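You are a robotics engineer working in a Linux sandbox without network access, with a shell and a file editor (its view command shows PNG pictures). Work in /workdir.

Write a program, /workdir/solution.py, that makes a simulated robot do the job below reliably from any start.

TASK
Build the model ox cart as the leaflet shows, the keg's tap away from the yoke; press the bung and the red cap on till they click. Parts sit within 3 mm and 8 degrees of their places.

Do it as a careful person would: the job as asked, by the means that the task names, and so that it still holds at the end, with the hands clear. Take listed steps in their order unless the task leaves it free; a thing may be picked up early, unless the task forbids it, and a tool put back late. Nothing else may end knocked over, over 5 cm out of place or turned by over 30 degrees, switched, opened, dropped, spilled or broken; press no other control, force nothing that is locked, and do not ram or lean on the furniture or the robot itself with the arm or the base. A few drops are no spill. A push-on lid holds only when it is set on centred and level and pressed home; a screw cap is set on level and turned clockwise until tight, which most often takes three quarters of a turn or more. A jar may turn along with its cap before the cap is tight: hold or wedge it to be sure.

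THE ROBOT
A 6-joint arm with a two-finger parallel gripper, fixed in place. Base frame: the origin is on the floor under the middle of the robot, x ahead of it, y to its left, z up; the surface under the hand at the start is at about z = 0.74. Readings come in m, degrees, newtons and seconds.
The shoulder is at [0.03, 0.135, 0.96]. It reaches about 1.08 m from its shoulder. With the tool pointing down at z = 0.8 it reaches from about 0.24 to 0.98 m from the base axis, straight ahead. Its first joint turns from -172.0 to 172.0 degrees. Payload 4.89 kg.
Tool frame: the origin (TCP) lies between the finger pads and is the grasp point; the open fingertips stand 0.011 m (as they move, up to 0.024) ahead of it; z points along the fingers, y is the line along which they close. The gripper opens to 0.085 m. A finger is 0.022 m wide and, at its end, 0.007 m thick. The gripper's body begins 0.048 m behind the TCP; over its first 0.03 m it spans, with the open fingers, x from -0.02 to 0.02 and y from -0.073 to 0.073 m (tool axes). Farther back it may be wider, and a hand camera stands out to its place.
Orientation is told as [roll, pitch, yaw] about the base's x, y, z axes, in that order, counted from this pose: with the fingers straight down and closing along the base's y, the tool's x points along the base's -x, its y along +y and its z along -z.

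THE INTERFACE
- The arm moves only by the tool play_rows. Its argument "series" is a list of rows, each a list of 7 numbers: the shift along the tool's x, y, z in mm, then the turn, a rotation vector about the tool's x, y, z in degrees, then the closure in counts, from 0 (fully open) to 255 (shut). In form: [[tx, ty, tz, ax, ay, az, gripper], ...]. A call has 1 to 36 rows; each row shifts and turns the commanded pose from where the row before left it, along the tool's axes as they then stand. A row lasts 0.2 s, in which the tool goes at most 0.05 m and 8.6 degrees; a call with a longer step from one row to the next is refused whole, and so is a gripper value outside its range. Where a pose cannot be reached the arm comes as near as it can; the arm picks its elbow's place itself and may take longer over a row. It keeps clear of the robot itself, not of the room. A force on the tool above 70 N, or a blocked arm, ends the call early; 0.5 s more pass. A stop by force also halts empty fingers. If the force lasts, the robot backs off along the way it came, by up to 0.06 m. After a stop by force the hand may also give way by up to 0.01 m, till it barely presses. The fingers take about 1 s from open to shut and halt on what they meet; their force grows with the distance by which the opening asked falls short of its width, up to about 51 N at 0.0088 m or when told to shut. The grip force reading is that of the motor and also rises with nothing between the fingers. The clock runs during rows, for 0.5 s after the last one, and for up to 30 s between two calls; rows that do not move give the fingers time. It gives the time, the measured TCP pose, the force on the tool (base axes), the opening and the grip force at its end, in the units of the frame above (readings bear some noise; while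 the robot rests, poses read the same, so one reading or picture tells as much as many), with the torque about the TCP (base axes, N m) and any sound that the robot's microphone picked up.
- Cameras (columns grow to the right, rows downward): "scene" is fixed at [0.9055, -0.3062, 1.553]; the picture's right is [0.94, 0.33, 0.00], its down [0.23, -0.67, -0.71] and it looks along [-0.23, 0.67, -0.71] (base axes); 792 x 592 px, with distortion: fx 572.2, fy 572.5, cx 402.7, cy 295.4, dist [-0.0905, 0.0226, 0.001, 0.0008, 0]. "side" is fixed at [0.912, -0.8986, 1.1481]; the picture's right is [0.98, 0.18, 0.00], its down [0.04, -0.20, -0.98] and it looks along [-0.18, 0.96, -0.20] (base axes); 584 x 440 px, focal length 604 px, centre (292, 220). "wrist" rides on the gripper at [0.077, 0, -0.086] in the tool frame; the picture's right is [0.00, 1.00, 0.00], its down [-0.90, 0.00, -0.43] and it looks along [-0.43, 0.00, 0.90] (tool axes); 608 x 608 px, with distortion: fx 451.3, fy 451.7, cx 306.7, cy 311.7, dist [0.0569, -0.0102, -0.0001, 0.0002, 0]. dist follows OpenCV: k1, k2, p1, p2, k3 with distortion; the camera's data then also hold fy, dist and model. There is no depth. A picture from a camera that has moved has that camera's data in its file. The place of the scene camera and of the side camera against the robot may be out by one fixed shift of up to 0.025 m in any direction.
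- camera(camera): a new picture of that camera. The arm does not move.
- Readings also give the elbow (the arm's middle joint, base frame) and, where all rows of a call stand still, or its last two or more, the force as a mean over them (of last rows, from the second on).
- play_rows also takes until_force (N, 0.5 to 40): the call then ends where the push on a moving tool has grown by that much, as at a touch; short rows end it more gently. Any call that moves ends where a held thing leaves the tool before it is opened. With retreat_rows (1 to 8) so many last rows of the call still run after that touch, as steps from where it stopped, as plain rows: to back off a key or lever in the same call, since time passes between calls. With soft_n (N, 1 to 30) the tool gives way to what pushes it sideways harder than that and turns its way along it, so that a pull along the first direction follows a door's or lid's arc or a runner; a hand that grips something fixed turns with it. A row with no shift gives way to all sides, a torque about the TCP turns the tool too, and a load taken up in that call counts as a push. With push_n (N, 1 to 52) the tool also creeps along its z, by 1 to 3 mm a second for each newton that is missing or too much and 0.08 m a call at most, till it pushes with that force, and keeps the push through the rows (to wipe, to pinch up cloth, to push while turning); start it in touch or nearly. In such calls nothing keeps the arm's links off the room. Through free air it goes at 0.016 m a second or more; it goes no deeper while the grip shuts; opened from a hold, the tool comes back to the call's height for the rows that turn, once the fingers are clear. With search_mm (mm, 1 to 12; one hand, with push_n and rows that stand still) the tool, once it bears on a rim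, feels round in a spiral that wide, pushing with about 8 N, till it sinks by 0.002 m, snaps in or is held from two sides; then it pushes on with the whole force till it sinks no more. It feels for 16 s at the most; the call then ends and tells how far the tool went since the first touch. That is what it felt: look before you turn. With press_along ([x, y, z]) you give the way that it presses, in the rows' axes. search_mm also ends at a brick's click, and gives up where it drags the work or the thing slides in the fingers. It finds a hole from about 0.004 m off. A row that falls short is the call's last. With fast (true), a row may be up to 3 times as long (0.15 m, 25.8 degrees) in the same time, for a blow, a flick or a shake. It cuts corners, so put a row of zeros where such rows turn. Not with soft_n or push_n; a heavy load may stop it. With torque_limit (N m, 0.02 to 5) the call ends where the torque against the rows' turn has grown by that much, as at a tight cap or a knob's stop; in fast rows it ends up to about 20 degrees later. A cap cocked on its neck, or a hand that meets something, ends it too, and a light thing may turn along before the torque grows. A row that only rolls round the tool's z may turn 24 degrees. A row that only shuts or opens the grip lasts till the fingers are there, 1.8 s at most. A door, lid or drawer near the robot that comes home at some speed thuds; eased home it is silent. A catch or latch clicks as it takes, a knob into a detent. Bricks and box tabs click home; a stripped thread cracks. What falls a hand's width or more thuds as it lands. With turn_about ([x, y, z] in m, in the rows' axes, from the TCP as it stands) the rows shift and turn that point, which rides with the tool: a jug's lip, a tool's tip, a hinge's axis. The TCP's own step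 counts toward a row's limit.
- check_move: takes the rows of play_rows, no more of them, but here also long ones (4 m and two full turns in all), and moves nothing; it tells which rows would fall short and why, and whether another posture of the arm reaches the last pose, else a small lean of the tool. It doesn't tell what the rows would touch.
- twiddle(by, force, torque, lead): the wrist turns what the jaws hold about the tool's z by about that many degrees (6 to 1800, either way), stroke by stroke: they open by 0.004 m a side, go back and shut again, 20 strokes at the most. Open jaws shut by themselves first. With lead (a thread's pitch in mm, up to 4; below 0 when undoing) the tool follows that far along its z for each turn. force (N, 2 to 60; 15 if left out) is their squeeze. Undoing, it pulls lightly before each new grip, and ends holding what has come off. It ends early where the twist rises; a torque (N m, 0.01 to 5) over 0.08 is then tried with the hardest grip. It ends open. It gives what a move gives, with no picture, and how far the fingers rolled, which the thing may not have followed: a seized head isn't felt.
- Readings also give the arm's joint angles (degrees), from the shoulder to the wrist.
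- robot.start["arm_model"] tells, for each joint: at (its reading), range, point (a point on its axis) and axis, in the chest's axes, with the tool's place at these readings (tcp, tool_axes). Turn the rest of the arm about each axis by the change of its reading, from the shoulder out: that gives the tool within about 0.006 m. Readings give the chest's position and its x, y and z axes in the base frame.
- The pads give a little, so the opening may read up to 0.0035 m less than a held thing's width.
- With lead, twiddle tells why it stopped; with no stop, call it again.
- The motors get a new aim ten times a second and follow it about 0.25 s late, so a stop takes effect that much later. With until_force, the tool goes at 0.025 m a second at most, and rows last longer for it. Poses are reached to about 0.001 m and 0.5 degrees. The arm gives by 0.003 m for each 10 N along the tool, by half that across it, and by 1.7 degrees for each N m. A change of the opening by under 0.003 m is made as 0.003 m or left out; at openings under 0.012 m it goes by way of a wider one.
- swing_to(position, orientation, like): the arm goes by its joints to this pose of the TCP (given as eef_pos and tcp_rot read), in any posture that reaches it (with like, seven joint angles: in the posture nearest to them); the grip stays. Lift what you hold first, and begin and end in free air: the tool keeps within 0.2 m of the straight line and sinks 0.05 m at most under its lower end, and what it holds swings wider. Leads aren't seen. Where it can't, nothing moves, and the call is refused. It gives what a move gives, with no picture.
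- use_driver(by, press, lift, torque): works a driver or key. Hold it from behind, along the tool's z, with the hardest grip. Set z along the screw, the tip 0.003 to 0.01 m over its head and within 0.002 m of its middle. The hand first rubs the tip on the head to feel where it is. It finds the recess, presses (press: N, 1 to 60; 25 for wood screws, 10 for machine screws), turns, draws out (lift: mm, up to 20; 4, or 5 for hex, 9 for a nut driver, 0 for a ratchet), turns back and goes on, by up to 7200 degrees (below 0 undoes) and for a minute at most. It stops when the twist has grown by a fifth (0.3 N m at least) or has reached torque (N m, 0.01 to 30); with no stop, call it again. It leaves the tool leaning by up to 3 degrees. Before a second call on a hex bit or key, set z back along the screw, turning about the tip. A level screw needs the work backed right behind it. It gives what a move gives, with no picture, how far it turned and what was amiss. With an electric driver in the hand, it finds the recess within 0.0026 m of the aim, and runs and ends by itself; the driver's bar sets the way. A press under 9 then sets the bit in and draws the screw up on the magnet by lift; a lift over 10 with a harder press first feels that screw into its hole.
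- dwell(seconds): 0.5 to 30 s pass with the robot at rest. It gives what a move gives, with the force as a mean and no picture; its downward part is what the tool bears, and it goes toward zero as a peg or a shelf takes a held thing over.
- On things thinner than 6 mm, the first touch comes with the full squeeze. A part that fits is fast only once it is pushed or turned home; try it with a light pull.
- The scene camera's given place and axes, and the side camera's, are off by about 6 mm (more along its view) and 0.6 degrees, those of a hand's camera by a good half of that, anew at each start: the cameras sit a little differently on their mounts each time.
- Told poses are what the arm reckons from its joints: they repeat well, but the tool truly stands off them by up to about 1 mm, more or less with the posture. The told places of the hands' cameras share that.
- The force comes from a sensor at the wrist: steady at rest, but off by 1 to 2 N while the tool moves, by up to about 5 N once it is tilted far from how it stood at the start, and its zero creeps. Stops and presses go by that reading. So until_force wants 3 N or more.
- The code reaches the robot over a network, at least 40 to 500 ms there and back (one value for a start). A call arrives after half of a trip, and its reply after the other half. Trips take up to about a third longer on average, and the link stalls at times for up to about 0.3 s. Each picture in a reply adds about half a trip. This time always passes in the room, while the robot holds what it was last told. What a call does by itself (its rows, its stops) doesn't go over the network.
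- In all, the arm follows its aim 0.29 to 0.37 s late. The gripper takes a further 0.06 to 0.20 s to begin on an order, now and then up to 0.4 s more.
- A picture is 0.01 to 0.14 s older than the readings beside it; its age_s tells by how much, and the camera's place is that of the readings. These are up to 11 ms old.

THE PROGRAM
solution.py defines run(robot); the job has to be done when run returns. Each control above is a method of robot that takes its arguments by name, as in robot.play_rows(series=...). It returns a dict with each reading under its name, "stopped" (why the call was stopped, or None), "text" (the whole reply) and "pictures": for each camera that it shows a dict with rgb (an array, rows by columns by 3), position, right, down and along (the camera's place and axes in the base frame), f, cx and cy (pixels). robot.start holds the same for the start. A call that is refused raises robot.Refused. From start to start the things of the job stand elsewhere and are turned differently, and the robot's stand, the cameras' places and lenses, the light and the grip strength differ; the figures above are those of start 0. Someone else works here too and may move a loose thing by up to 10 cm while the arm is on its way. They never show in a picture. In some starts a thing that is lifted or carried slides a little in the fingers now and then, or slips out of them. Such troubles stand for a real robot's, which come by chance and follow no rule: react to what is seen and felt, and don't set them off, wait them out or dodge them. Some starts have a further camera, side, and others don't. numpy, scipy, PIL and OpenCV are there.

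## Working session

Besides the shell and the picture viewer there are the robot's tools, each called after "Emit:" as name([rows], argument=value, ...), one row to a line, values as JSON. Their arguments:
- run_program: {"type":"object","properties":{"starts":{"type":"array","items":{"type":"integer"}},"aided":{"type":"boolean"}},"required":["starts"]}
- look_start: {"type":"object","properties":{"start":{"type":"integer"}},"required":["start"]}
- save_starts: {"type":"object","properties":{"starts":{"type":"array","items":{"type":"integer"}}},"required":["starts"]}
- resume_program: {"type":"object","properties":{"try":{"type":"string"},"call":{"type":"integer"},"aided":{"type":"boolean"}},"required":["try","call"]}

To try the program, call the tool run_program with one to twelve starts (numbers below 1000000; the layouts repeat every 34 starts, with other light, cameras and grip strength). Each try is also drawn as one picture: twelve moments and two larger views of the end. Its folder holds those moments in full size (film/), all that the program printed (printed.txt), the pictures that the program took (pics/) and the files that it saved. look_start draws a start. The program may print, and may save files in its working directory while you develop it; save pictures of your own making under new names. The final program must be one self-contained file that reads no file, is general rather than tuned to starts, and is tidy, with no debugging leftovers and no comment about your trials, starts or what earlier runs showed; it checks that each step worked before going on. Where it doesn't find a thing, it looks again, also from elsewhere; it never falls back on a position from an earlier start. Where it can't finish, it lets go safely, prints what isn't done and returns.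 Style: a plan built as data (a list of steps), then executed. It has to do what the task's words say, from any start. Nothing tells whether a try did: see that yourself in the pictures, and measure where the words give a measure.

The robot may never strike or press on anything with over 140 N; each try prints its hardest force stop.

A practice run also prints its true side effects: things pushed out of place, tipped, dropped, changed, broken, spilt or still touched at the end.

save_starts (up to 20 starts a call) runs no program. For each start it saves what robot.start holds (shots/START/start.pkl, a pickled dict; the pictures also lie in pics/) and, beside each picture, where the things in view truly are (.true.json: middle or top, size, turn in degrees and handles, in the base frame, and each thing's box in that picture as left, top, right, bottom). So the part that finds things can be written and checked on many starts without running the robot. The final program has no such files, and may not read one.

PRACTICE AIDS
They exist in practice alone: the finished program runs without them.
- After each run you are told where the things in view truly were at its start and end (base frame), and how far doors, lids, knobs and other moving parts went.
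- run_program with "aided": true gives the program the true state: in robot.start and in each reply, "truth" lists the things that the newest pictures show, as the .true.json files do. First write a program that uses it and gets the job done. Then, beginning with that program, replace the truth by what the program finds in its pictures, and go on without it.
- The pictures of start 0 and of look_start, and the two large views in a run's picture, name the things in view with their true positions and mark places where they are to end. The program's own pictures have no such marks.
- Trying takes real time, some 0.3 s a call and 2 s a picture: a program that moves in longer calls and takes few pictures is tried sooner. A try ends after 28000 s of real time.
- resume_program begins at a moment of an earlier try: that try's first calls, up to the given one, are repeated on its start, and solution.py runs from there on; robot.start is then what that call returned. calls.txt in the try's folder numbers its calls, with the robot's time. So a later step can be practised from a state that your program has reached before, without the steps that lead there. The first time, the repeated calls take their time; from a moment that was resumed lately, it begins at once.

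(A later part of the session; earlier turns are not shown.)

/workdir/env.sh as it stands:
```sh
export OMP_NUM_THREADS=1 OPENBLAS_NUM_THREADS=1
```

```bash
cd /workdir && cat src/a_geo.py src/b_shape.py
```

```text
import contextlib
import functools
import itertools
import re
from collections import namedtuple

import cv2
import numpy as np
from scipy.spatial import ConvexHull
from scipy.spatial.transform import Rotation

X, Y, Z = np.eye(3)
TOOL_DOWN = np.diag([-1.0, 1.0, -1.0])


# ---------------------------------------------------------------- geometry (mm, degrees, 4 x 4 poses)

def unit(v):
    v = np.asarray(v, float)
    return v / (np.linalg.norm(v, axis=-1, keepdims=True) + 1e-12)


def dot(a, b):
    return (a * b).sum(-1)


def pose(p=(0, 0, 0), R=None):
    T = np.eye(4)
    T[:3, 3] = p
    if R is not None:
        T[:3, :3] = R
    return T


def turn(axis, degrees):
    return cv2.Rodrigues(unit(axis) * np.radians(degrees))[0]


def rotvec(R):
    return Rotation.from_matrix(R).as_rotvec(degrees=True)


def from_rotvec(v):
    return cv2.Rodrigues(np.radians(np.asarray(v, float)))[0]


def inv(T):
    return pose(-T[:3, :3].T @ T[:3, 3], T[:3, :3].T)


def apply(T, points):
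    return np.asarray(points, float) @ T[:3, :3].T + T[:3, 3]


def shifted(T, v):
    return pose(T[:3, 3] + v, T[:3, :3])


def heading(degrees):
    return np.array([np.cos(np.radians(degrees)), np.sin(np.radians(degrees)), 0.0])


def bearing(v):
    return np.degrees(np.arctan2(v[1], v[0]))


def angle(a, b):
    return np.degrees(np.arccos(np.clip(unit(a) @ unit(b), -1, 1)))


def apart(A, B):
    """Distance and angle between two poses."""
    return np.linalg.norm(A[:3, 3] - B[:3, 3]), np.linalg.norm(rotvec(A[:3, :3].T @ B[:3, :3]))


def between(A, B, s):
    R = A[:3, :3] @ from_rotvec(s * rotvec(A[:3, :3].T @ B[:3, :3]))
    return pose((1 - s) * A[:3, 3] + s * B[:3, 3], R)


def swing(a, b):
    """The least rotation that takes direction a to direction b."""
    return turn(np.cross(a, b), angle(a, b))


def pivoted(T, R, point):
    """T turned by R about one of its own points."""
    return pose(apply(T, point) - R @ T[:3, :3] @ point, R @ T[:3, :3])


def axes(z, y):
    """The rotation with this z axis and a y axis as near as can be to y."""
    z = unit(z)
    x = unit(np.cross(y, z))
    return np.c_[x, np.cross(z, x), z]


# ---------------------------------------------------------------- the arm's kinematics

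class Kinematics:
    UPPER, FORE, SIDE, WRIST, TOOL = 425.0, 392.0, 134.0, 100.0, 242.0
    LOW = np.array([-165, -90, 12, 20, 28, -173])
    HIGH = np.array([165, 105, 155, 240, 143, 173])

    def __init__(self, start):
        self.base = 1000 * (np.array(start["chest position"]) + start["arm_model"]["point"][0])

    def joints(self, T):
        """Joint angles with the elbow up for one tool pose or many; NaN out of reach."""
        z = T[..., :3, 2]
        c = T[..., :3, 3] - self.TOOL * z - self.base
        r = np.hypot(c[..., 0], c[..., 1])
        q1 = np.arctan2(c[..., 1], c[..., 0]) - np.arcsin(self.SIDE / np.maximum(r, self.SIDE))
        e = np.cos(q1)[..., None] * X + np.sin(q1)[..., None] * Y
        pitch = np.arctan2(-dot(z, e), -z[..., 2])
        w = np.cos(pitch)[..., None] * e - np.sin(pitch)[..., None] * Z
        u = c - self.WRIST * w
        k = (dot(u, e) ** 2 + u[..., 2] ** 2 - self.UPPER ** 2 - self.FORE ** 2) / (2 * self.UPPER * self.FORE)
        q3 = np.arccos(k.clip(-1, 1))
        q2 = np.arctan2(dot(u, e), u[..., 2]) - np.arctan2(self.FORE * np.sin(q3), self.UPPER + self.FORE * k)
        q5 = np.arccos((z[..., 1] * e[..., 0] - z[..., 0] * e[..., 1]).clip(-1, 1))
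        q6 = np.arctan2(dot(w, T[..., :3, 1]), -dot(w, T[..., :3, 0]))
        q = np.degrees(np.stack([q1, q2, q3, q2 + q3 - pitch, q5, q6], -1))
        fine = np.all((q > self.LOW) & (q < self.HIGH), -1) & (r > self.SIDE + 60)
        return np.where(fine[..., None], q, np.nan)

    def strain(self, T):
        """How awkward tool poses are: tilted, near the joints' ends or close to the body; infinite out of reach."""
        q = self.joints(T)
        spare = np.minimum(q - self.LOW, self.HIGH - q) / (10, 10, 25, 10, 10, 10)
        tilt = np.degrees(np.arccos((-T[..., 2, 2]).clip(-1, 1)))
        cramped = np.maximum(370 - np.linalg.norm(T[..., :2, 3] - self.TOOL * T[..., :2, 2], axis=-1), 0)
        strain = (tilt / 28) ** 2 + 4 * (np.maximum(1 - spare, 0) ** 2).sum(-1) + (cramped / 35) ** 2
        return np.nan_to_num(strain, nan=np.inf, posinf=np.inf)

    def links(self, q):
        """Tool pose, and the places of the elbow and the three wrist joints."""
        q1, q2, q3, q4, q5, q6 = np.radians(q)
        e, n = np.array([np.cos(q1), np.sin(q1), 0]), np.array([-np.sin(q1), np.cos(q1), 0])
        pitch = q2 + q3 - q4
        elbow = self.base + self.UPPER * (np.sin(q2) * e + np.cos(q2) * Z)
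        first = elbow + self.FORE * (np.sin(q2 + q3) * e + np.cos(q2 + q3) * Z)
        w = np.cos(pitch) * e - np.sin(pitch) * Z
        z = np.sin(q5) * (-np.sin(pitch) * e - np.cos(pitch) * Z) + np.cos(q5) * n
        x = -np.cos(q6) * w - np.sin(q6) * np.cross(z, w)
        second = first + self.SIDE * n
        third = second + self.WRIST * w
        return pose(third + self.TOOL * z, np.c_[x, np.cross(z, x), z]), np.array([elbow, first, second, third])


def told_pose(reply):
    R = Rotation.from_euler("xyz", reply["tcp_rot"], degrees=True).as_matrix() @ TOOL_DOWN
    return pose(1000 * np.array(reply["eef_pos"]), R)


# ---------------------------------------------------------------- shapes

# Each paint's tint against the table's, in the light and in shade: the means, spreads and correlations of
# log R/G, log G/B and log brightness.
TINTS = {
    "table": [((0.00, 0.00, -0.05), (0.025, 0.025, 0.22), (0.7, -0.2, 0.0)),
              ((-0.03, -0.06, -0.46), (0.022, 0.025, 0.2), (0.6, 0.2, 0.2))],
    "white": [((-0.14, -0.18, 0.1), (0.025, 0.03, 0.35), (0.7, -0.1, -0.1))],
    "blue": [((-0.45, -0.37, -0.1), (0.09, 0.045, 0.3), (0.8, 0.2, 0.2)),
             ((-0.4, -0.33, -0.95), (0.15, 0.09, 0.26), (0.85, 0.6, 0.6))],
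    "bed": [((0.26, 0.00, -0.23), (0.07, 0.06, 0.22), (0.85, -0.4, -0.2)),
            ((0.27, 0.03, -1.0), (0.12, 0.13, 0.43), (0.9, -0.6, -0.5))],
    "dark": [((0.15, -0.08, -0.6), (0.08, 0.06, 0.3), (0.8, -0.6, -0.4)),
             ((0.34, 0.12, -1.47), (0.17, 0.17, 0.37), (0.8, -0.6, -0.3))],
    "iron": [((-0.04, -0.11, -0.89), (0.07, 0.09, 0.3), (0.85, -0.1, 0.0)),
             ((-0.07, -0.17, -1.08), (0.055, 0.045, 0.28), (0.7, -0.4, -0.2))],
    "pale": [((-0.04, 0.06, 0.2), (0.042, 0.045, 0.22), (0.8, -0.5, -0.4)),
             ((-0.01, 0.09, -0.38), (0.04, 0.042, 0.26), (0.7, -0.1, 0.1))],
    "oak": [((0.14, 0.28, -0.15), (0.042, 0.093, 0.25), (0.8, -0.5, -0.4)),
            ((0.17, 0.29, -0.79), (0.065, 0.12, 0.36), (0.9, -0.5, -0.5))],
    "brass": [((0.11, 0.48, -0.65), (0.07, 0.185, 0.4), (0.7, -0.75, -0.7)),
              ((0.21, 0.64, -1.13), (0.09, 0.22, 0.24), (0.6, -0.6, -0.5))],
    "red": [((0.8, -0.11, -0.45), (0.15, 0.055, 0.25), (0.4, -0.75, -0.5)),
            ((0.71, 0.03, -1.06), (0.18, 0.09, 0.28), (-0.1, -0.2, -0.4))],
}
PAINTS = list(TINTS)


def lying(z, y=Z, at=(0, 0, 0)):
    """A pose for a primitive whose own z axis runs along z."""
    return pose(at, axes(z, y))


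def circle(radius, n=24):
    a = 2 * np.pi * (np.arange(n) + 0.5) / n
    return radius * np.c_[np.cos(a), np.sin(a)]


def rectangle(x0, x1, y0, y1):
    return np.array([[x0, y0], [x1, y0], [x1, y1], [x0, y1]], float)


def mirrored(half):
    """An anticlockwise outline from its right half, given from the bottom up."""
    half = np.array(half, float)
    return np.r_[half, half[::-1] * [-1, 1]]


def creases(hull):
    """Points along the edges of a convex solid, a few millimetres apart."""
    found = [hull.points[hull.vertices]]
    for face, (corners, neighbours) in enumerate(zip(hull.simplices, hull.neighbors)):
        for k, other in enumerate(neighbours):
            if other > face and hull.equations[face, :3] @ hull.equations[other, :3] < 0.9999:
                a, b = hull.points[np.delete(corners, k)]
                found.append(np.linspace(a, b, int(np.linalg.norm(b - a) / 4) + 2)[1:-1])
    found = np.concatenate(found)
    return found[np.unique(np.round(found / 2.5), axis=0, return_index=True)[1]]


def speckle(hull, spacing):
    """Points strewn evenly over the faces of a convex solid, with their normals."""
    a, b, c = hull.points[hull.simplices].transpose(1, 0, 2)
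    areas = np.cumsum(np.linalg.norm(np.cross(b - a, c - a), axis=1) / 2)
    face = np.searchsorted(areas, np.arange(0.5 * spacing ** 2, areas[-1], spacing ** 2))
    u, v = (np.arange(len(face))[:, None] * step % 1 for step in (0.7549, 0.5698))
    u, v = np.where(u + v > 1, 1 - u, u), np.where(u + v > 1, 1 - v, v)
    return np.c_[a[face] + u * (b - a)[face] + v * (c - a)[face], hull.equations[face, :3]]


class Shape:
    """A thing as convex solids (for hiding and touching) and edges (for finding it in pictures)."""

    def __init__(self):
        self.solids, self.paints, self.lines = [], [], []

    def solid(self, points, paint=None, T=np.eye(4)):
        self.solids.append(apply(T, points))
        self.paints.append(paint)

    def line(self, T, a, b, n1, n2, sharp):
        """Edges from a to b between faces with normals n1 and n2. Unless sharp they show only in outline."""
        R = T[:3, :3]
        n1, n2 = (np.broadcast_to(n, np.shape(a)) @ R.T for n in (n1, n2))
        self.lines.append(np.c_[apply(T, a), apply(T, b), n1, n2, np.broadcast_to(sharp, len(a))])

    def prism(self, outline, lo, hi, paint=None, T=np.eye(4), seen=True):
        outline = np.array(outline, float)
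        low, high = (np.c_[outline, np.full(len(outline), z)] for z in (lo, hi))
        side = unit(np.cross(np.roll(low, -1, 0) - low, Z))
        before = np.roll(side, 1, 0)
        if seen:
            self.line(T, low, np.roll(low, -1, 0), side, -Z, True)
            self.line(T, high, np.roll(high, -1, 0), side, Z, True)
            self.line(T, low, high, before, side, (before * side).sum(1) < 0.85)
        pieces = [outline]
        if np.cross(before, side)[:, 2].min() < -1e-6:
            pieces, after, xs = [], np.roll(outline, -1, 0), np.unique(outline[:, 0])
            for x0, x1 in zip(xs, xs[1:]):
                spans = [(a, b) for a, b in zip(outline, after) if min(a[0], b[0]) <= x0 and max(a[0], b[0]) >= x1]
                pieces.append([(x, a[1] + (b[1] - a[1]) * (x - a[0]) / (b[0] - a[0]))
                               for a, b in spans for x in (x0, x1)])
        for piece in pieces:
            self.solid([(x, y, z) for x, y in piece for z in (lo, hi)], paint, T)

    def box(self, x, y, z, paint=None, T=np.eye(4), seen=True):
        self.prism(rectangle(*x, *y), *z, paint, T, seen)

    def lathe(self, profile, paint=None, T=np.eye(4), n=24, rings=None, seen=True):
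        """A convex turned piece from (radius, z) pairs; rings names the corners that show as edges."""
        profile = np.array(profile, float)
        hoops = [np.c_[circle(r, n), np.full(n, z)] for r, z in profile]
        self.solid(np.concatenate([h[::2] for h in hoops]), paint, T)
        if not seen:
            return
        out = unit(np.c_[circle(1, n) + np.roll(circle(1, n), -1, 0), np.zeros(n)])
        normals = [unit(dz * out - dr * Z) for dr, dz in np.diff(profile, axis=0)]
        normals = [np.tile(-Z, (n, 1))] + normals + [np.tile(Z, (n, 1))]
        for i, hoop in enumerate(hoops):
            sharp = normals[i][0] @ normals[i + 1][0] < 0.5 if rings is None else i in rings
            self.line(T, hoop, np.roll(hoop, -1, 0), normals[i], normals[i + 1], sharp)
            if i:
                self.line(T, hoops[i - 1], hoop, normals[i], np.roll(normals[i], 1, 0), False)

    def rim(self, points, normal, T=np.eye(4)):
        """The rim of a hole."""
        self.line(T, points, np.roll(points, -1, 0), normal, normal, True)

    def opening(self, outline, z, T=np.eye(4)):
        self.rim(np.c_[outline, np.full(len(outline), z)], Z, T)

    def bore(self, radius, x, y, barrel, T):
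        """The rim of a hole down z into a barrel of that radius which lies along x."""
        xy = circle(radius, 16)
        points = np.c_[xy + (x, y), np.sqrt(barrel ** 2 - xy[:, 1] ** 2)]
        self.rim(points, unit((points - (0, y, 0)) * (0, 1, 1)), T)

    def done(self):
        self.edges = np.concatenate(self.lines) if self.lines else np.zeros((0, 13))
        hulls = [ConvexHull(s) for s in self.solids]
        faces = [np.unique(np.round(h.equations, 4), axis=0) for h in hulls]
        self.planes = np.concatenate(faces).astype(np.float32)
        self.first = np.cumsum([0] + [len(f) for f in faces[:-1]])
        self.corners = np.concatenate(self.solids)
        self.lo, self.hi = self.corners.min(0), self.corners.max(0)
        self.middle = (self.lo + self.hi) / 2
        self.radius = np.linalg.norm(self.corners - self.middle, axis=1).max()
        self.cloud = np.concatenate([creases(h) for h in hulls])
        spacing = np.sqrt(sum(h.area for h in hulls) / 600)
        dots = [speckle(h, spacing) for h in hulls]
        paints = np.repeat([PAINTS.index(p) if p else -1 for p in self.paints], [len(d) for d in dots])
        dots = np.concatenate(dots)
        bare = (self.distance(dots[:, :3] + 0.3 * dots[:, 3:]) > 0) & (paints >= 0)
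        self.dots, self.normals, self.paint = dots[bare, :3], dots[bare, 3:], paints[bare]
        return self

    def repaint(self, paint, where):
        self.paint[where(*self.dots.T)] = PAINTS.index(paint)
        return self

    def distance(self, points):
        """A lower bound of each point's distance, below zero inside."""
        d = points.astype(np.float32) @ self.planes[:, :3].T + self.planes[:, 3]
        return np.maximum.reduceat(d, self.first, 1).min(1)

    def hides(self, points, eye, grown=-0.25):
        """Which points this shape hides from the eye."""
        hidden = np.zeros(len(points), bool)
        way = unit(eye - points)
        near = np.linalg.norm(np.cross(way, self.middle - points), axis=1) < self.radius + abs(grown)
        if near.any():
            height = points[near].astype(np.float32) @ self.planes[:, :3].T + (self.planes[:, 3] - np.float32(grown))
            rate = way[near].astype(np.float32) @ self.planes[:, :3].T + np.float32(1e-9)
            reach = -height / rate
            enter = np.maximum.reduceat(np.where(rate < 0, reach, 0), self.first, 1)
            leave = np.minimum.reduceat(np.where(rate > 0, reach, 1e4), self.first, 1)
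            far = np.linalg.norm(eye - points[near], axis=1)[:, None]
            hidden[near] = ((leave > np.maximum(enter, 0) + 0.2) & (enter < far)).any(1)
        return hidden

    def samples(self, eye, spacing):
        """Points on the edges that face the eye: edge numbers, places along them, and whether in outline."""
        a, b, n1, n2, sharp = np.split(self.edges, [3, 6, 9, 12], 1)
        way = unit(eye - (a + b) / 2)
        f1, f2 = (n1 * way).sum(1), (n2 * way).sum(1)
        outline = f1 * f2 <= 0
        use = np.flatnonzero(outline | (sharp[:, 0] > 0) & (np.maximum(f1, f2) > 0.2))
        ends = np.r_[0, np.cumsum(np.linalg.norm(np.cross(b[use] - a[use], way[use]), axis=1))]
        along = np.arange(spacing / 2, ends[-1], spacing)
        i = np.searchsorted(ends, along) - 1
        return use[i], (along - ends[i]) / (ends[i + 1] - ends[i]), outline[use[i]]


def gaps(points, things, limit):
    """Each point's distance from the nearest of the things, which are (shape, pose) pairs, up to a limit."""
    found = np.full(len(points), float(limit))
    for shape, T in things:
        local = (points - T[:3, 3]) @ T[:3, :3]
        near = np.all((local > shape.lo - limit) & (local < shape.hi + limit), 1)
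        if near.any():
            found[near] = np.minimum(found[near], shape.distance(local[near]))
    return found
```

```bash
cd /workdir && cat src/c_models.py
```

```text
# ---------------------------------------------------------------- the kit, its racks and the gripper

TABLE, REACH = 740.0, 1170.0
ACROSS = pose(R=np.c_[Y, Z, X])
STAKE_HOLES = [(x, y) for x in (-109, -45, 19) for y in (-41, 41)]
RACK_HOLES = [(x, y) for x in (-50, 0, 50) for y in (-25, 25)]


def frame_shape():
    s = Shape()
    s.box((-155, 155), (-100, 100), (0, 14.6), "dark")
    s.prism([(-130, -50), (39.5, -50), (62.5, -36.2), (86, -8.7), (86, 8.7), (62.5, 36.2), (39.5, 50), (-130, 50)],
            90, 104, "bed")
    s.box((86, 152.3), (-8.7, 8.7), (90, 104), "bed")
    s.box((130.4, 140.4), (-5, 5), (104, 115.6), "pale")
    s.lathe([(2.75, 115.6), (2.75, 125), (2, 126)], "pale", pose((135.4, 0, 0)))
    for hole in STAKE_HOLES:
        s.opening(circle(4.85, 16) + hole, 104)
    for x in (-73, -17):
        s.opening(rectangle(x - 5.5, x + 5.5, -14.5, 14.5), 104)
    for side in (-1, 1):
        s.lathe([(8, 50), (8, 102), (5.7, 105)], "pale", lying(side * Y, at=(-45, 0, 78)), 32)
        s.bore(3.1, side * 91.8, 0, 8, pose((-45, 0, 78), turn(Z, 90)))
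    s.lathe([(12.5, -50), (12.5, 50)], None, lying(Y, at=(-45, 0, 78)))
    s.lathe([(5.8, 14.6), (5.8, 90)], None, pose((105.5, 0, 0)))
    s.box((-65, -25), (-25, 25), (14.6, 90), seen=False)
    return s.done()


def wheel_rack_shape():
    s = Shape()
    s.box((-55, 55), (-60, 60), (0, 7), "blue")
    for y in (-49, -27, 27, 49):
        s.box((-50, 50), (y - 3.7, y + 3.7), (7, 27), "blue")
    return s.done()


def stake_rack_shape():
    s = Shape()
    s.box((-70, 140), (-45, 45), (0, 28), "blue")
    for y in (-25, 25):
        s.opening(circle(3.3, 12) + (110, y), 28)
    return s.done()


def board_shape():
    s = Shape()
    s.box((-215, 25), (-90, 90), (0, 18), "blue")
    for x in (-185, -135):
        s.opening(rectangle(x - 6, x + 6, -62.8, -33.2), 18)
    s.opening(circle(6.5, 16) + (-60, 50), 18)
    for y in (28.5, 71.5):
        s.box((-164.5, -105.5), (y - 3.5, y + 3.5), (18, 23), "blue")
    s.box((-9, 9), (-11, 11), (18, 52), "blue", seen=False)
    return s.done()


def leaflet_shape():
    s = Shape()
    s.box((-214, 214), (0, 315), (-1, 1), "white", pose((0, 0, 1), turn(X, 59)))
    s.box((-214, 214), (0, 190), (0, 2), "white")
    for x in (-140, 140):
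        s.prism([(0, 0), (190, 0), (103, 171)], x - 1, x + 1, None, ACROSS, seen=False)
    return s.done()


def hem_shape():
    """The white strip along which a leaflet's stand meets the table."""
    s = Shape()
    s.box((-214, 214), (0, 16), (0, 2), "white", seen=False)
    return s.done()


def wheel_shape():
    s = Shape()
    s.lathe([(58, -6), (58, 6)], "dark", n=64)
    s.lathe([(14, -15), (14, 15)], "bed")
    for side in (-1, 1):
        s.opening(circle(8.65), 15, lying(side * Z, Y))
    return s.done().repaint("iron", lambda x, y, z: np.hypot(x, y) > 55)


def peg_shape(head, shank, paint):
    s = Shape()
    s.lathe(head, paint)
    s.lathe(shank, paint, rings=[0])
    return s.done()


def saddle_shape():
    s = Shape()
    s.prism(mirrored([(29, 0), (29, 21), (26, 21), (13, 8)]), -7, 7, "pale", ACROSS)
    s.prism(mirrored([(11.5, -11), (14, -8.5), (14, 0)]), -4.8, 4.8, "pale", ACROSS)
    return s.done()


def keg_shape(body):
    s = Shape()
    half = [(28.5, 10), (27.8, 25), (27.4, 31.2), (25.9, 41), (25.3, 47.2), (23.9, 50.2)]
    s.lathe([(r, -x) for r, x in half[::-1]] + half, "oak" if body else None, lying(X), 48,
            [0, 1, 2, 3, 4, 7, 8, 9, 10, 11], body)
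    s.bore(6.25, 0, 0, 28.5, np.eye(4))
    s.lathe([(2.9, -71), (2.9, -50.2)], "brass", lying(X, at=(0, 0, -11.2)), 12, [])
    s.lathe([(4.4, -15), (4.4, -4)], "brass", pose((-60, 0, 0)), 12)
    s.box((-61, -59), (-7.4, 7.4), (-3.7, 3.9), "brass")
    s.lathe([(2.9, -21), (2.9, -11.2)], "brass", pose((-71, 0, 0)), 12, [0])
    return s.done().repaint("iron", lambda x, y, z: (np.abs(np.abs(np.abs(x) - 36) - 8) < 3) & (np.hypot(y, z) > 24))


def yoke_shape():
    s = Shape()
    s.prism(mirrored([(18, 0), (34, 4), (56, 4), (72, -1), (72, 13), (56, 18), (34, 18), (18, 14)]), -10, 10,
            "pale", ACROSS)
    s.opening(rectangle(-5.7, 5.7, -5.7, 5.7), 14)
    for y in (-61.2, -29, 29, 61.2):
        s.lathe([(2.2, -25), (2.2, 3)], "dark", pose((0, y, 0)), 12, [0])
    return s.done()


def cap_shape(whole):
    s = Shape()
    s.lathe([(9, 0), (9, 12), (8.2, 15.4), (5.8, 18.1), (2.3, 19.7), (0.5, 20)], "red", seen=whole)
    s.rim(np.c_[circle(3.3, 16), np.zeros(16)], -Z)
    return s.done()


def fingertip(opening):
    """How far the fingertips stand ahead of the TCP."""
    return np.sqrt(57.5 ** 2 - (opening / 2 - 5.7) ** 2) - 33.0


@functools.cache
def pads_shape(opening):
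    """The two finger pads, in the tool frame."""
    s = Shape()
    a = np.radians(np.arange(0, 91, 15))
    outline = mirrored([(11, -37.4), *np.c_[6 + 5 * np.cos(a), 5 * np.sin(a) - 5]])
    for side in (-1, 1):
        T = pose((0, side * opening / 2, fingertip(opening)), np.c_[side * X, Z, -side * Y])
        s.prism(outline, -6.5, -1.5, T=T)
        metal = len(s.lines)
        s.prism(outline, -1.5, 0, T=T)
        for line in s.lines[metal:]:
            line[:, 12] = 0
        s.box((-7, 7), (-40, -9), (-13.5, -5.5), T=T, seen=False)
        s.box((-7, 7), (-60, -38.4), (-30, -2), T=T, seen=False)
    return s.done()


@functools.cache
def hand_shape(opening, camera=True):
    """The room that the gripper takes up, in the tool frame."""
    s, w, t = Shape(), opening / 2, fingertip(opening)
    wide, back = 63 + 0.35 * min(w, 20), -63 - 0.55 * w
    for side in (-1, 1):
        T = pose(R=np.c_[side * Y, Z, side * X])
        s.box((w, w + 7.5), (t - 38, t), (-11, 11), T=T, seen=False)
        s.prism([(w + 6, t - 40), (w + 20, t - 40), (w + 14, t - 14), (w + 6, t - 6)], -9, 9, T=T, seen=False)
        s.prism([(w, t - 60), (w + 35, t - 60), (w + 35, t - 46), (w + 20, t - 35), (w, t - 38)], -16, 16,
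                T=T, seen=False)
        s.solid([(y, z, x) for x in (-21, 21) for y, z in
                 [(0, -98), (42, -98), (wide, back - 9), (wide, back + 4), (w + 33, t - 50), (w + 2, t - 46), (0, -60)]], T=T)
    if camera:
        s.lathe([(43, -200), (43, -96), (26, -66)], n=32, seen=False)
        s.solid([(x, y, z) for y in (-18, 18) for x, z in [(30, -124), (30, -100), (91, -77), (104, -108), (76, -121)]])
        s.box((-56, -20), (-21, 21), (-123, -78), seen=False)
    return s.done()


SHAPES = {
    "frame": frame_shape(), "wheel rack": wheel_rack_shape(), "stake rack": stake_rack_shape(),
    "board": board_shape(), "leaflet": leaflet_shape(), "hem": hem_shape(),
    "wheel": wheel_shape(), "saddle": saddle_shape(), "yoke": yoke_shape(),
    "keg": keg_shape(True), "fittings": keg_shape(False), "cap": cap_shape(True), "socket": cap_shape(False),
    "pin": peg_shape([(6.5, 0), (6.5, 18), (4.2, 20)], [(1.1, -22), (2.75, -18), (2.75, 0)], "brass"),
    "bung": peg_shape([(9, 0), (9, 15), (7, 17)], [(4.3, -8), (5.75, -6), (5.75, 0)], "dark"),
    "stake": peg_shape([(6.5, 0), (6, 71), (4.1, 75)], [(3, -12), (4.5, -10), (4.5, 0)], "pale"),
}

# Where the racks hold things upright.
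SEATS = {
    "wheel": [("wheel rack", lying(Y, at=(0, y, 65))) for y in (-38, 38)],
    "stake": [("stake rack", pose((x, y, 28))) for x, y in RACK_HOLES],
    "pin": [("stake rack", pose((110, y, 28))) for y in (-25, 25)],
    "saddle": [("board", pose((x, -48, 18))) for x in (-185, -135)],
    "bung": [("board", pose((-60, 50, 18)))],
    "yoke": [("board", pose((0, 0, 52)))],
}
RACKS = {"board": "yoke", "stake rack": "stake", "wheel rack": "wheel"}


def stocked(rack):
    """A rack together with the parts that come in it."""
    s = Shape()
    for shape, T in [(SHAPES[rack], np.eye(4))] + [(SHAPES[RACKS[rack]], T) for _, T in SEATS[RACKS[rack]]]:
        for solid, paint in zip(shape.solids, shape.paints):
            s.solid(solid, paint, T)
        s.line(T, *np.split(shape.edges[:, :12], 4, 1), shape.edges[:, 12])
    return s.done()


SHAPES.update({"full " + rack: stocked(rack) for rack in RACKS})


def resting(kind, *turns):
    """Poses in which a thing lies on level ground, with its middle over the origin."""
    shape = SHAPES[kind]
    return [pose(-R @ shape.middle * (1, 1, 0) - (shape.corners @ R[2]).min() * Z, R) for R in turns]


UPRIGHT, ON_SIDE, ON_END, ON_HEAD = np.eye(3), turn(Y, 90), turn(X, 90), turn(Y, 180)
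RESTS = {kind: resting(kind, *turns) for kind, turns in {
    **{kind: [UPRIGHT] for kind in SHAPES},
    "wheel": [UPRIGHT, ON_SIDE], "pin": [ON_SIDE], "bung": [ON_SIDE, ON_HEAD, UPRIGHT], "stake": [ON_SIDE],
    "cap": [UPRIGHT, ON_SIDE, ON_HEAD], "saddle": [UPRIGHT, ON_SIDE, ON_END, ON_HEAD], "yoke": [ON_SIDE, ON_END, ON_HEAD, UPRIGHT],
    "keg": [ON_SIDE] + [turn(X, roll) for roll in np.arange(0, 360, 22.5)]}.items()}
# How a part that has fallen may also stand, or lean on something.
ODD_RESTS = {kind: resting(kind, *[turn(Y, tilt) for tilt in tilts]) for kind, tilts in {
    "wheel": (20, 45, 70), "pin": (0, 45, 135, 180), "stake": (0, 30, 60, 120, 150, 180),
    "cap": (30, 55, 130, 155), "saddle": (45, 135), "yoke": (45, 135)}.items()}
AT_BUNG_HOLE = [pose(37 * Z)] + [pose(28.5 * Z + 13 * heading(yaw), turn(Z, yaw)) @ RESTS["bung"][0] for yaw in (0, 180)]
STEADY_RESTS = {kind: rests[:-1] if kind in ("bung", "cap", "yoke") else rests for kind, rests in RESTS.items()}
```

```bash
cd /workdir && cat src/g_grasp.py
```

```text
# ---------------------------------------------------------------- choosing grasps

# The fingers close along axis on a width about centre, their tips one of the depths beyond it, at one of the leans.
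# A rough pinch leaves open how the part lies in the fingers, so it only serves to fetch a part from an awkward place.
Pinch = namedtuple("Pinch", "centre axis width depths cost leans rough", defaults=[range(0, 360, 15), False])
Grasp = namedtuple("Grasp", "T pinch cost")
Stance = namedtuple("Stance", "cost tool way opening")
Move = namedtuple("Move", "cost grasp take put origin site")

LIFT = 30 * Z
STEEP, BACKWARD = (0, 15, 30, 37.5, 45, 52.5, 60, 75, 90), (105, 120, 135, 150)


def askew(z, diameter, length, skews):
    """Rough pinches, not square to its axis, of a cylinder whose middle is at z."""
    return [Pinch((0, 0, z), turn(X, sign * skew) @ Y, round(np.abs(heading(skew)) @ (diameter, length, 0)), (3.5, 2.2),
                  7 + min(skew, 90 - skew) / 10, range(45, 136, 15), True) for skew in skews for sign in (-1, 1)]


PINCHES = {
    "wheel": [Pinch((0, 44, 0), Z, 12, (14,), 0, [180]), Pinch((0, 0, 11), Y, 28, (3,), 4, STEEP)],
    "pin": [Pinch((0, 0, z), Y, 13, (5, 3.5), (z - 9.5) / 4, STEEP) for z in (9.5, 12, 14.5, 16)]
    + [Pinch((0, 0, 9.5), Y, 13, (3.5,), 2, BACKWARD), Pinch((0, 0, -1), Z, 42, (4, 3), 5, [0])]
    + askew(9.5, 13, 18, (12, 25, 40)) + askew(-1, 4, 42, [78]),
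    "bung": [Pinch((0, 0, z), Y, 18, (5, 3.5), (z - 8.5) / 4, STEEP) for z in (8.5, 11, 13.5)]
    + [Pinch((0, 0, z), Y, 18, (3.5,), 4 - z / 3.5, (*BACKWARD, 180)) for z in (7, 3)] + [Pinch((0, 0, 4.5), Z, 25, (5, 3.5), 3, [0])]
    + askew(7.5, 18, 15, (15, 30, 45)) + askew(5, 13, 24, (60, 75)),
    "cap": [Pinch((0, 0, 7.5), Y, 18, (5, 3.5), 0, (*STEEP, *BACKWARD, 180)), Pinch((0, 0, 11.5), Y, 18, (3.5,), 3, STEEP),
            Pinch((0, 0, 10), Z, 20, (4,), 5, [0])] + askew(8, 18, 14, (20, 45)),
    "stake": [Pinch((0, 0, 63), Y, 12.2, (10, 5, 3.5), 0, STEEP), Pinch((0, 0, 40), Y, 12.5, (5, 3.5), 3, STEEP + BACKWARD),
              Pinch((0, 0, 12), Y, 13, (3.5,), 5, (60, 90, 120))],
    "saddle": [Pinch((0, 0, 6), X, 14, (4,), 0), Pinch((0, 18, 7), X, 14, (5,), 1.5),
               Pinch((0, 0, 10), Y, 58, (7, 4), 2), Pinch((0, 0, -1.5), Z, 19, (4,), 5)],
    "yoke": [Pinch((0, 0, 7), X, 20, (4.5,), 0), Pinch((0, 45, 11), X, 20, (7,), 3), Pinch((0, 45, 11), Z, 14, (6, 4), 5),
             Pinch((0, 0, 7), Z, 14, (6, 4), 5), Pinch((0, 70, 6.5), Z, 14.5, (6,), 8, rough=True)],
    "keg": [Pinch((0, 0, 0), turn(X, roll) @ Y, 57, (12, 6), 0.7 * (roll % 22.5 > 0)) for roll in np.arange(0, 180, 11.25)]
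    + [Pinch((-27, 0, 0), turn(X, roll) @ Y, 55.5, (8,), 4) for roll in np.arange(0, 180, 22.5)],
}

# The turns about its own z axis after which a part looks as before.
ROUND = ("wheel", "pin", "bung", "cap", "stake")
SPINS = {kind: np.array([pose(R=turn(Z, a)) for a in range(0, 360, 15 if kind in ROUND else 360 if kind == "keg" else 180)])
         for kind in PINCHES}
SPINS["wheel"] = np.r_[SPINS["wheel"], SPINS["wheel"] @ pose(R=turn(X, 180))]


def nearest_alike(kind, goal, T):
    """Of the poses in which a part looks as it does at the goal, the one nearest to T."""
    if kind not in ROUND:
        return min(goal @ SPINS[kind], key=lambda U: apart(U, T)[1])
    axis = -goal[:3, 2] if kind == "wheel" and goal[:3, 2] @ T[:3, 2] < 0 else goal[:3, 2]
    return pose(goal[:3, 3], swing(T[:3, 2], axis) @ T[:3, :3])


@functools.cache
def grasps(kind):
    """The tool poses, in a part's own frame, at which the fingers fit round it."""
    found, part = [], Room(None, [(SHAPES[kind], np.eye(4))])
    for pinch in PINCHES[kind]:
        first = np.cross(pinch.axis, X if abs(pinch.axis[0]) < 0.5 else -Y)
        for lean in pinch.leans:
            z = turn(pinch.axis, lean) @ first
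            for (rank, depth), aside in itertools.product(enumerate(pinch.depths), (0, -3.8, 3.8, -7.5, 7.5)):
                R = axes(z, pinch.axis)
                T = pose(pinch.centre + R @ (aside, 0, depth - fingertip(pinch.width)), R)
                if part.gap(hand_shape(round(pinch.width + 6)), T, 2) > 0.5:
                    cost = pinch.cost + 0.5 * rank + abs(aside) / 7
                    found += [Grasp(T, pinch, cost), Grasp(T @ pose(R=turn(Z, 180)), pinch, cost)]
    return found, np.array([g.T for g in found]), np.array([g.cost for g in found])


class Site:
    """A part's pose at which the hand takes it or lets it go.

    out is the shift that frees the part from there, shunned lists tool poses that have not worked, and step is the
    step that fits the part there, if it is not just put down.
    """

    def __init__(self, room, kind, T, out=LIFT, shunned=(), step=None):
        self.room, self.kind, self.T, self.out, self.step, self.known = room, kind, T, out, step, {}
        self.part = kind not in ROUND and Room(None, [(SHAPES[kind], T)])
        if kind in ROUND and abs(T[2, 2]) < 0.97:
            T = pose(T[:3, 3], axes(T[:3, 2], np.cross(Z, T[:3, 2])))
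        all_grasps, from_tool, _ = grasps(kind)
        self.spun = T @ SPINS[kind]
        upward = self.spun[:, 2] @ from_tool
        widths, rough = np.array([(g.pinch.width + 4.5, g.pinch.rough) for g in all_grasps]).T[..., None]
        lowest = upward @ (0, 0, 0, 1) + fingertip(widths) * upward[..., 2] - 11 * np.abs(upward[..., 0]) \
            - (widths / 2 + 7.5) * np.abs(upward[..., 1])
        possible = (upward[..., 2] < -0.42) & (lowest > TABLE + 0.5)
        possible &= (rough == 0) | (np.abs(upward[..., 1]) < 0.27) & (abs(T[2, 2]) < 0.5)
        numbers, spins = np.nonzero(possible)
        tools = self.spun[spins] @ from_tool[numbers]
        costs = room.kinematics.strain(tools) + 3 * np.maximum(tools[:, 2, :3] @ (-0.67, 0, 0.74) + 0.5, 0)
        for tool in shunned:
            costs += 4 * ((tools[:, :3, :3] * tool[:3, :3]).sum((1, 2)) > 2.9)
        self.costs = np.full(possible.shape, np.inf, np.float32)
        self.costs[possible] = costs
        self.least = self.costs.min(1)

    def stance(self, number, width):
        """The best way to stand at the part with one of its grasps, or None."""
        if number not in self.known:
            found = []
            for i in np.argsort(self.costs[number]):
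                if self.costs[number, i] >= min([np.inf] + [s.cost - 0.3 for s in found]):
                    break
                found += self.tried(self.spun[i] @ grasps(self.kind)[1][number], self.costs[number, i], width)
            self.known[number] = min(found, key=lambda s: s.cost, default=None)
            self.least[number] = min([np.inf] + [s.cost for s in found])
        return self.known[number]

    def tried(self, tool, cost, width):
        def least(poses, opening):
            found = np.inf
            for T in poses:
                found = min(found, self.room.clearance(T, opening))
                if found < 0.9:
                    break
            return found

        shut = least([tool, shifted(tool, self.out), shifted(tool, self.out / 2)], width)
        if shut >= 0.9:
            upward = unit(Z - tool[2, 1] * tool[:3, 1])
            for extra, (play, way) in enumerate(itertools.product((11, 7, 4.5), (upward, -tool[:3, 2]))):
                poses = [shifted(tool, s * way) for s in (0, 12, 26, 42)]
                if self.part and any(self.part.gap(hand_shape(round(width + play)), T, 2) < 0.5 for T in poses[1:]):
                    continue
                opened = least(poses, width + play)
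                if opened >= 0.9:
                    tight = max(0, 1 - min(shut, opened) / 6)
                    return [Stance(cost + 0.5 * extra + 2.5 * tight ** 2, tool, way, width + play)]
        return []


def shared_grasp(here, there, patience=300):
    """The best move from one site to another with one grasp, or None."""
    all_grasps, _, costs = grasps(here.kind)
    bounds, best = costs + here.least + there.least, None
    for number in np.argsort(bounds):
        if bounds[number] >= (best.cost - 0.5 if best else np.inf) or not patience:
            break
        grasp = all_grasps[number]
        a = here.stance(number, grasp.pinch.width)
        b = a and there.stance(number, grasp.pinch.width)
        patience -= bool(a)
        if b and (not best or grasp.cost + a.cost + b.cost < best.cost):
            best = Move(grasp.cost + a.cost + b.cost, grasp, a, b, here, there)
    return best


def first_move(start, stops, ends, patience=200):
    """The first move of the easiest way from a site to one of the ends, with regrasps at any of the stops.

    Moves are priced by a guess until they are on the best way, and only then worked out.
    """
    sites, base, moves = [start, *stops, *ends], grasps(start.kind)[2], {}
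    ease = np.array([np.exp(-2 * site.least - base) for site in sites], np.float32)
    costs = 2.5 - np.log(ease @ ease.T + 1e-30) / 2
    for _ in range(patience):
        efforts = np.where(costs < 30, 3 + costs + costs ** 2 / 20, np.inf) + [5 * bool(site.step) for site in sites]
        to_go = np.r_[np.full(1 + len(stops), np.inf), np.zeros(len(ends))]
        for _ in range(6):
            to_go = np.minimum(to_go, (efforts + to_go).min(1))
        if to_go[0] == np.inf:
            return None
        way = [0]
        while way[-1] <= len(stops):
            way.append(np.argmin(efforts[way[-1]] + to_go))
        leg = next((leg for leg in [tuple(way[-2:]), *zip(way, way[1:])] if leg not in moves), None)
        if not leg:
            return moves[0, way[1]]
        moves[leg] = shared_grasp(sites[leg[0]], sites[leg[1]])
        for i in leg:
            ease[i] = np.exp(-2 * sites[i].least - base)
            costs[i] = costs[:, i] = 2.5 - np.log(ease @ ease[i] + 1e-30) / 2
        for leg, move in moves.items():
            costs[leg] = move.cost if move else np.inf


# ---------------------------------------------------------------- getting a part out of a corner

# From start the tool goes by shift, with the part in a rough pinch or, if the opening is 0, ahead of the shut fingers.
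Nudge = namedtuple("Nudge", "cost start opening shift")

SLANTS = [turn(Z, yaw) @ turn(Y, tilt) @ TOOL_DOWN @ turn(Z, roll) for yaw in range(0, 360, 10)
          for tilt in (0, 20, 35, 45, 52, 58, 64, 70) for roll in (0, 90, 180, 270) if not roll or tilt in (20, 35)]


def openness(places, bodies):
    """Up to 1: how much room there is for the hand above some places, and how well it reaches them."""
    cone = np.mean([gaps(places + up * Z, bodies, 0.75 * up) / (0.75 * up) for up in (12, 28, 55, 80, 110)], 0)
    return cone - np.maximum(np.linalg.norm(places[:, :2], axis=1) - 920, 0) / 400


class Corner:
    """Finds ways to slide a part into the open. inside tells how far places lie within the known part of the table."""

    def __init__(self, room, shape, T, inside):
        self.room, self.part, self.points = room, Room(None, [(shape, T)]), apply(T, np.r_[shape.dots, shape.cloud])
        self.foot, self.ways = self.under(apply(T, shape.dots.mean(0)), self.points[:, 2].min() + 6), []
        snug = min(room.gap(shape, shifted(T, 3 * Z)), 0.5) - 1
        for way in map(heading, range(0, 360, 15)):
            places = [self.foot]
            while len(places) < 13 and places[-1][2] == self.foot[2]:
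                shift = 10 * len(places) * way
                if inside(self.foot + shift) < min(inside(self.foot), 20) or room.gap(shape, shifted(T, shift + 3 * Z)) < snug:
                    break
                places.append(self.under(self.foot + shift, self.foot[2] + 1))
            gains = 40 * openness(np.array(places), room.bodies) - np.arange(len(places)) / 10
            if gains.max() > gains[0] + 1:
                self.ways.append((way, gains[:gains.argmax() + 1] - gains[0]))

    def under(self, point, top):
        levels = footholds(point[None, :2], self.room.bodies)[:, 2]
        return np.r_[point[:2], max([TABLE, *levels[levels < top]])]

    def stand(self, point, R, opening):
        """The tool pose with the fingertips just off the ground below a point."""
        height = self.foot[2] + 2.5 + np.abs(R[2]) @ (11, 7.5 + opening / 2, 0)
        return pose(np.r_[point[:2], height] - fingertip(0.7 * opening) * R[:, 2], R)

    def slide(self, cost, start, opening, way, gains):
        """The best nudge, if any, from a start along one of the ways."""
        shifts = [(10 * n + 4 * (n > 0 and not opening)) * way for n in range(len(gains))]
        free = list(itertools.takewhile(lambda gap: gap > 1.2, (self.room.clearance(shifted(start, s), opening) for s in shifts)))
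        n = np.argmax([0, *gains[1:len(free)]])
        return [Nudge(cost - gains[n] + 4 / min(free[:n + 1]), start, opening, shifts[n])] if gains[n] > 1 else []

    def pushes(self, R):
        found = []
        for (way, gains), aside in itertools.product(self.ways, (0, 6, -6)):
            start = self.stand(self.foot + aside * np.cross(Z, way), R, 0)
            while (gap := self.part.gap(hand_shape(0), start, 4)) < 3:
                start = shifted(start, (gap - 5) * way)
            found += self.slide(2 + abs(aside) / 4, start, 0, way, gains)
        return found

    def drags(self, R):
        found = []
        for point in [self.foot, *self.points[np.argmax(self.points[:, :2] @ circle(1, 6).T, 0)] * 0.6 + 0.4 * self.foot]:
            x, y, z = apply(inv(self.stand(point, R, 20)), self.points).T
            between_pads = (np.abs(x) < 13) & (z < fingertip(20) + 2)
            if ((np.abs(x) < 9) & (z < fingertip(20) - 3)).any():
                lo, hi = y[between_pads].min(), y[between_pads].max()
                opening = round(hi - lo + 6)
                start = self.stand(point + (lo + hi) / 2 * R[:, 1], R, min(opening, 85))
                if opening < 75 and self.room.clearance(start, opening) > 1.2 and self.part.gap(hand_shape(opening), start, 2) > 1:
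                    cost = np.linalg.norm((point - self.foot)[:2]) / 20
                    found += [nudge for way, gains in self.ways for nudge in self.slide(cost, start, opening, way, gains)]
        return found

    def nudges(self):
        """Some of the best nudges, the best first."""
        tools, found = [self.stand(self.foot, R, 0) for R in SLANTS], []
        strains = self.room.kinematics.strain(np.array(tools))
        for number in np.argsort(strains)[:np.isfinite(strains).sum() if self.ways else 0]:
            if self.room.gap(hand_shape(0), tools[number]) > -6:
                R = SLANTS[number]
                some = self.pushes(R) + (self.drags(R) if abs(R[2, 1]) < 0.01 else [])
                found += [n._replace(cost=n.cost + strains[number]) for n in sorted(some, key=lambda n: n.cost)[:2]]
            if len(found) > 60:
                break
        return sorted(found, key=lambda nudge: nudge.cost)
```

```bash
cd /workdir && . ./env.sh; for d in runs/033_start* runs/028_start*; do echo "$d: $(grep 'sits keg' $d/log.txt | sed 's/.*sits keg //' | tr -s ' ' | tr '\n' '|')"; done; python score.py 33
```

```text
runs/033_start134: True 0.92 [ 0.34 -0.17 0.44] [-0.31 -0.01 -0.02]|True 0.9 [-0.21 -0.25 0.52] [ 0.44 -0. 0.29]|True 0.9 [-0.17 -0.21 0.51] [0.27 0.03 0.29]|
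runs/033_start36: True 0.93 [-0.22 -0.24 0.3 ] [ 0.02 -0.22 0.12]|True 0.89 [0.48 0.72 0.65] [ 0.37 -0.11 0.11]|True 0.89 [0.39 0.75 0.57] [ 0.45 -0.06 0.12]|
runs/033_start37: True 0.87 [-0.67 0.55 0.38] [ 0.08 -0.11 -0.03]|True 0.88 [-0.35 0.61 0.62] [1.1 0.05 0.34]|True 0.88 [-0.36 0.53 0.53] [ 0.27 -0.02 0.02]|
runs/033_start38: True 0.91 [0.41 0.46 0.44] [-0.06 0.04 -0.14]|True 0.76 [1.08 1.2 0.76] [ 1.99 -0.15 0.65]|True 0.84 [0.97 1.19 0.58] [ 1.08 -0.12 0.75]|
runs/033_start39: True 0.86 [ 0.55 -0.14 0.33] [-0.17 -0.06 -0.35]|True 0.87 [ 0.28 -0.09 0.8 ] [-0.45 -0.1 -0.41]|True 0.86 [ 0.06 -0.16 0.57] [-0.17 -0.06 -0.31]|
runs/033_start40: True 0.9 [-0.49 0.02 0.64] [ 0.03 -0.16 -0.17]|True 0.9 [-1.71 0.78 0.52] [ 0.92 -0.05 -0.29]|True 0.88 [-1.41 0.86 0.46] [-0.15 -0.02 -0.32]|
runs/033_start42: True 0.9 [0.46 0.36 0.49] [-0.13 0.12 0.11]|True 0.9 [0.28 1.13 0.66] [ 1.15 -0.09 -0.22]|True 0.88 [0.33 1.24 0.53] [-0.39 0.04 -0.37]|
runs/033_start43: True 0.93 [-1.34 -0.31 0.04] [-0.27 0.21 0.43]|True 0.85 [-1.31 1.11 0.51] [-2.76 -0.15 -0.37]|True 0.87 [-1.67 1.14 0.6 ] [-1.74 0.02 -0.24]|
runs/033_start44: True 0.9 [-0.46 -0.32 0.43] [-0.06 -0.09 -0.07]|True 0.83 [ 0.08 -0.08 0.02] [ 0.31 -0.03 -0.35]|True 0.88 [ 0.14 -0.26 0.38] [ 0.58 0. -0.13]|
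runs/033_start46: True 0.91 [0.82 0.1 0.44] [-0.04 0.01 -0.19]|True 0.9 [1.46 1.13 0.69] [-1.31 -0.08 0.05]|True 0.92 [1.39 1.17 0.64] [-1.36 -0.01 0.06]|
runs/028_start100: True 0.9 [ 0.63 -0.29 0.43] [-0.13 0.01 -0.02]|False 0.86 [ 1.42 -1.34 0.44] [ 0.84 -0.03 0.22]|False 0.88 [ 1.44 -1.29 0.57] [0.28 0.12 0.07]|True 0.9 [0.33 0.08 0.45] [-1.03 0.04 -0.07]|True 0.87 [0.3 0.1 0.46] [0.58 0.01 0.07]|True 0.87 [1.65 0.24 0.44] [-0.27 -0.03 -0.19]|
runs/028_start32: True 0.91 [-0.65 -0.64 0.16] [0.01 0.02 0.48]|True 0.89 [ 0.86 -0.91 0.53] [ 0.89 -0.09 -0.25]|False 0.88 [ 2.48 -0.87 0.44] [ 0.88 0. -0.19]|False 0.89 [ 2.37 -0.86 0.63] [ 0.05 -0.03 -0.34]|True 0.83 [ 0.35 -0.47 1.07] [ 0.04 0.36 -0.26]|True 0.89 [ 0.73 -0.57 0.51] [ 0.31 0.02 -0.33]|
runs/028_start41: True 0.85 [-0.31 0.42 0.55] [-0.2 0.39 -0.37]|False 0.81 [-1.63 1.2 0.53] [-1.09 0.05 -0.25]|False 0.86 [-1.75 1.25 0.71] [-0.62 -0.08 -0.01]|True 0.84 [-0.26 0.66 0.66] [0.4 0.21 0.09]|True 0.83 [-0.32 0.7 0.44] [-1.98 0.07 -0.17]|True 0.86 [-0.22 0.72 0.59] [-0.25 0.04 0.03]|
runs/028_start44: True 0.88 [-0.56 0.47 0.39] [-0.11 -0.17 -0.34]|True 0.84 [1.28 0.78 0.06] [-0.04 -0.03 -0.16]|True 0.84 [1.67 0. 0.09] [-0.13 -0.1 0.1 ]|True 0.86 [ 1.82 -0.18 0.28] [ 1.31 -0.12 0.37]|
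runs/028_start46: 
runs/028_start52: True 0.87 [-0.34 -0.04 0.55] [-0.04 0.14 -0.19]|True 0.85 [ 0.46 -0.61 0.46] [-0.5 -0.01 -0.33]|True 0.86 [ 0.5 -0.73 0.58] [-0.71 0.02 -0.41]|
runs/028_start55: True 0.89 [0.54 0.48 0.36] [-0.03 0.02 0.29]|True 0.85 [1.25 0.78 0.5 ] [ 0.2 -0.09 0.04]|True 0.84 [1.26 0.76 0.59] [-0.08 -0.04 -0.03]|
runs/028_start66: True 0.86 [ 0.49 -0.13 0.44] [-0.08 0.11 -0.18]|True 0.86 [ 1.17 -0.02 0.56] [-1.24 0.13 0.38]|False 0.84 [2.91 0.02 0.45] [-0.34 0.06 0.5 ]|False 0.86 [2.79 0. 0.88] [-0.16 -0.07 0.46]|True 0.86 [0.03 0.16 0.92] [0.1 0.16 0.1 ]|True 0.86 [0.22 0.1 0.5 ] [-0.38 0.08 -0.04]|
033_start134 wheel2:1.1/90 linchpin2:1.3/6 stake6:1.0/0 saddle2:0.5/0 keg1:1.2/0 yoke1:0.9/0 bung1:0.3/1
033_start36 wheel2:1.3/90 linchpin2:0.9/3 stake6:1.3/0 saddle2:0.3/0 keg1:0.7/0 yoke1:1.2/0 bung1:0.9/1
033_start37 wheel2:1.4/90 linchpin2:1.4/5 stake6:1.0/0 saddle2:0.6/0 keg1:0.5/0 yoke1:0.6/0 bung1:0.8/0
033_start38 wheel2:1.2/90 linchpin2:0.8/5 stake6:1.5/0 saddle2:0.8/0 keg1:1.6/0 yoke1:1.4/0 bung1:1.3/0
033_start39 wheel2:1.2/90 linchpin2:1.7/5 stake6:1.5/0 saddle2:0.7/0 keg1:0.4/0 yoke1:1.3/0 bung1:0.4/1
033_start40 wheel2:1.3/90 linchpin2:1.6/4 stake6:1.2/0 saddle2:1.4/0 keg1:1.7/0 yoke1:1.0/0 bung1:2.5/0
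033_start42 wheel2:1.1/90 linchpin2:1.4/5 stake6:1.1/0 saddle2:0.9/0 keg1:0.6/0 yoke1:0.9/0 bung1:1.1/0
033_start43 wheel2:1.1/90 linchpin2:1.3/6 stake6:1.3/0 saddle2:1.6/0 keg1:2.4/0 yoke1:1.2/0 bung1:2.1/0
033_start44 wheel2:1.3/90 linchpin2:0.9/4 stake6:1.7/0 saddle2:1.7/0 keg1:0.7/0 yoke1:0.7/0 bung1:0.2/0
033_start46 wheel2:1.2/90 linchpin2:0.8/5 stake6:1.2/0 saddle2:0.8/0 keg1:1.7/0 yoke1:1.3/0 bung1:1.6/0
```

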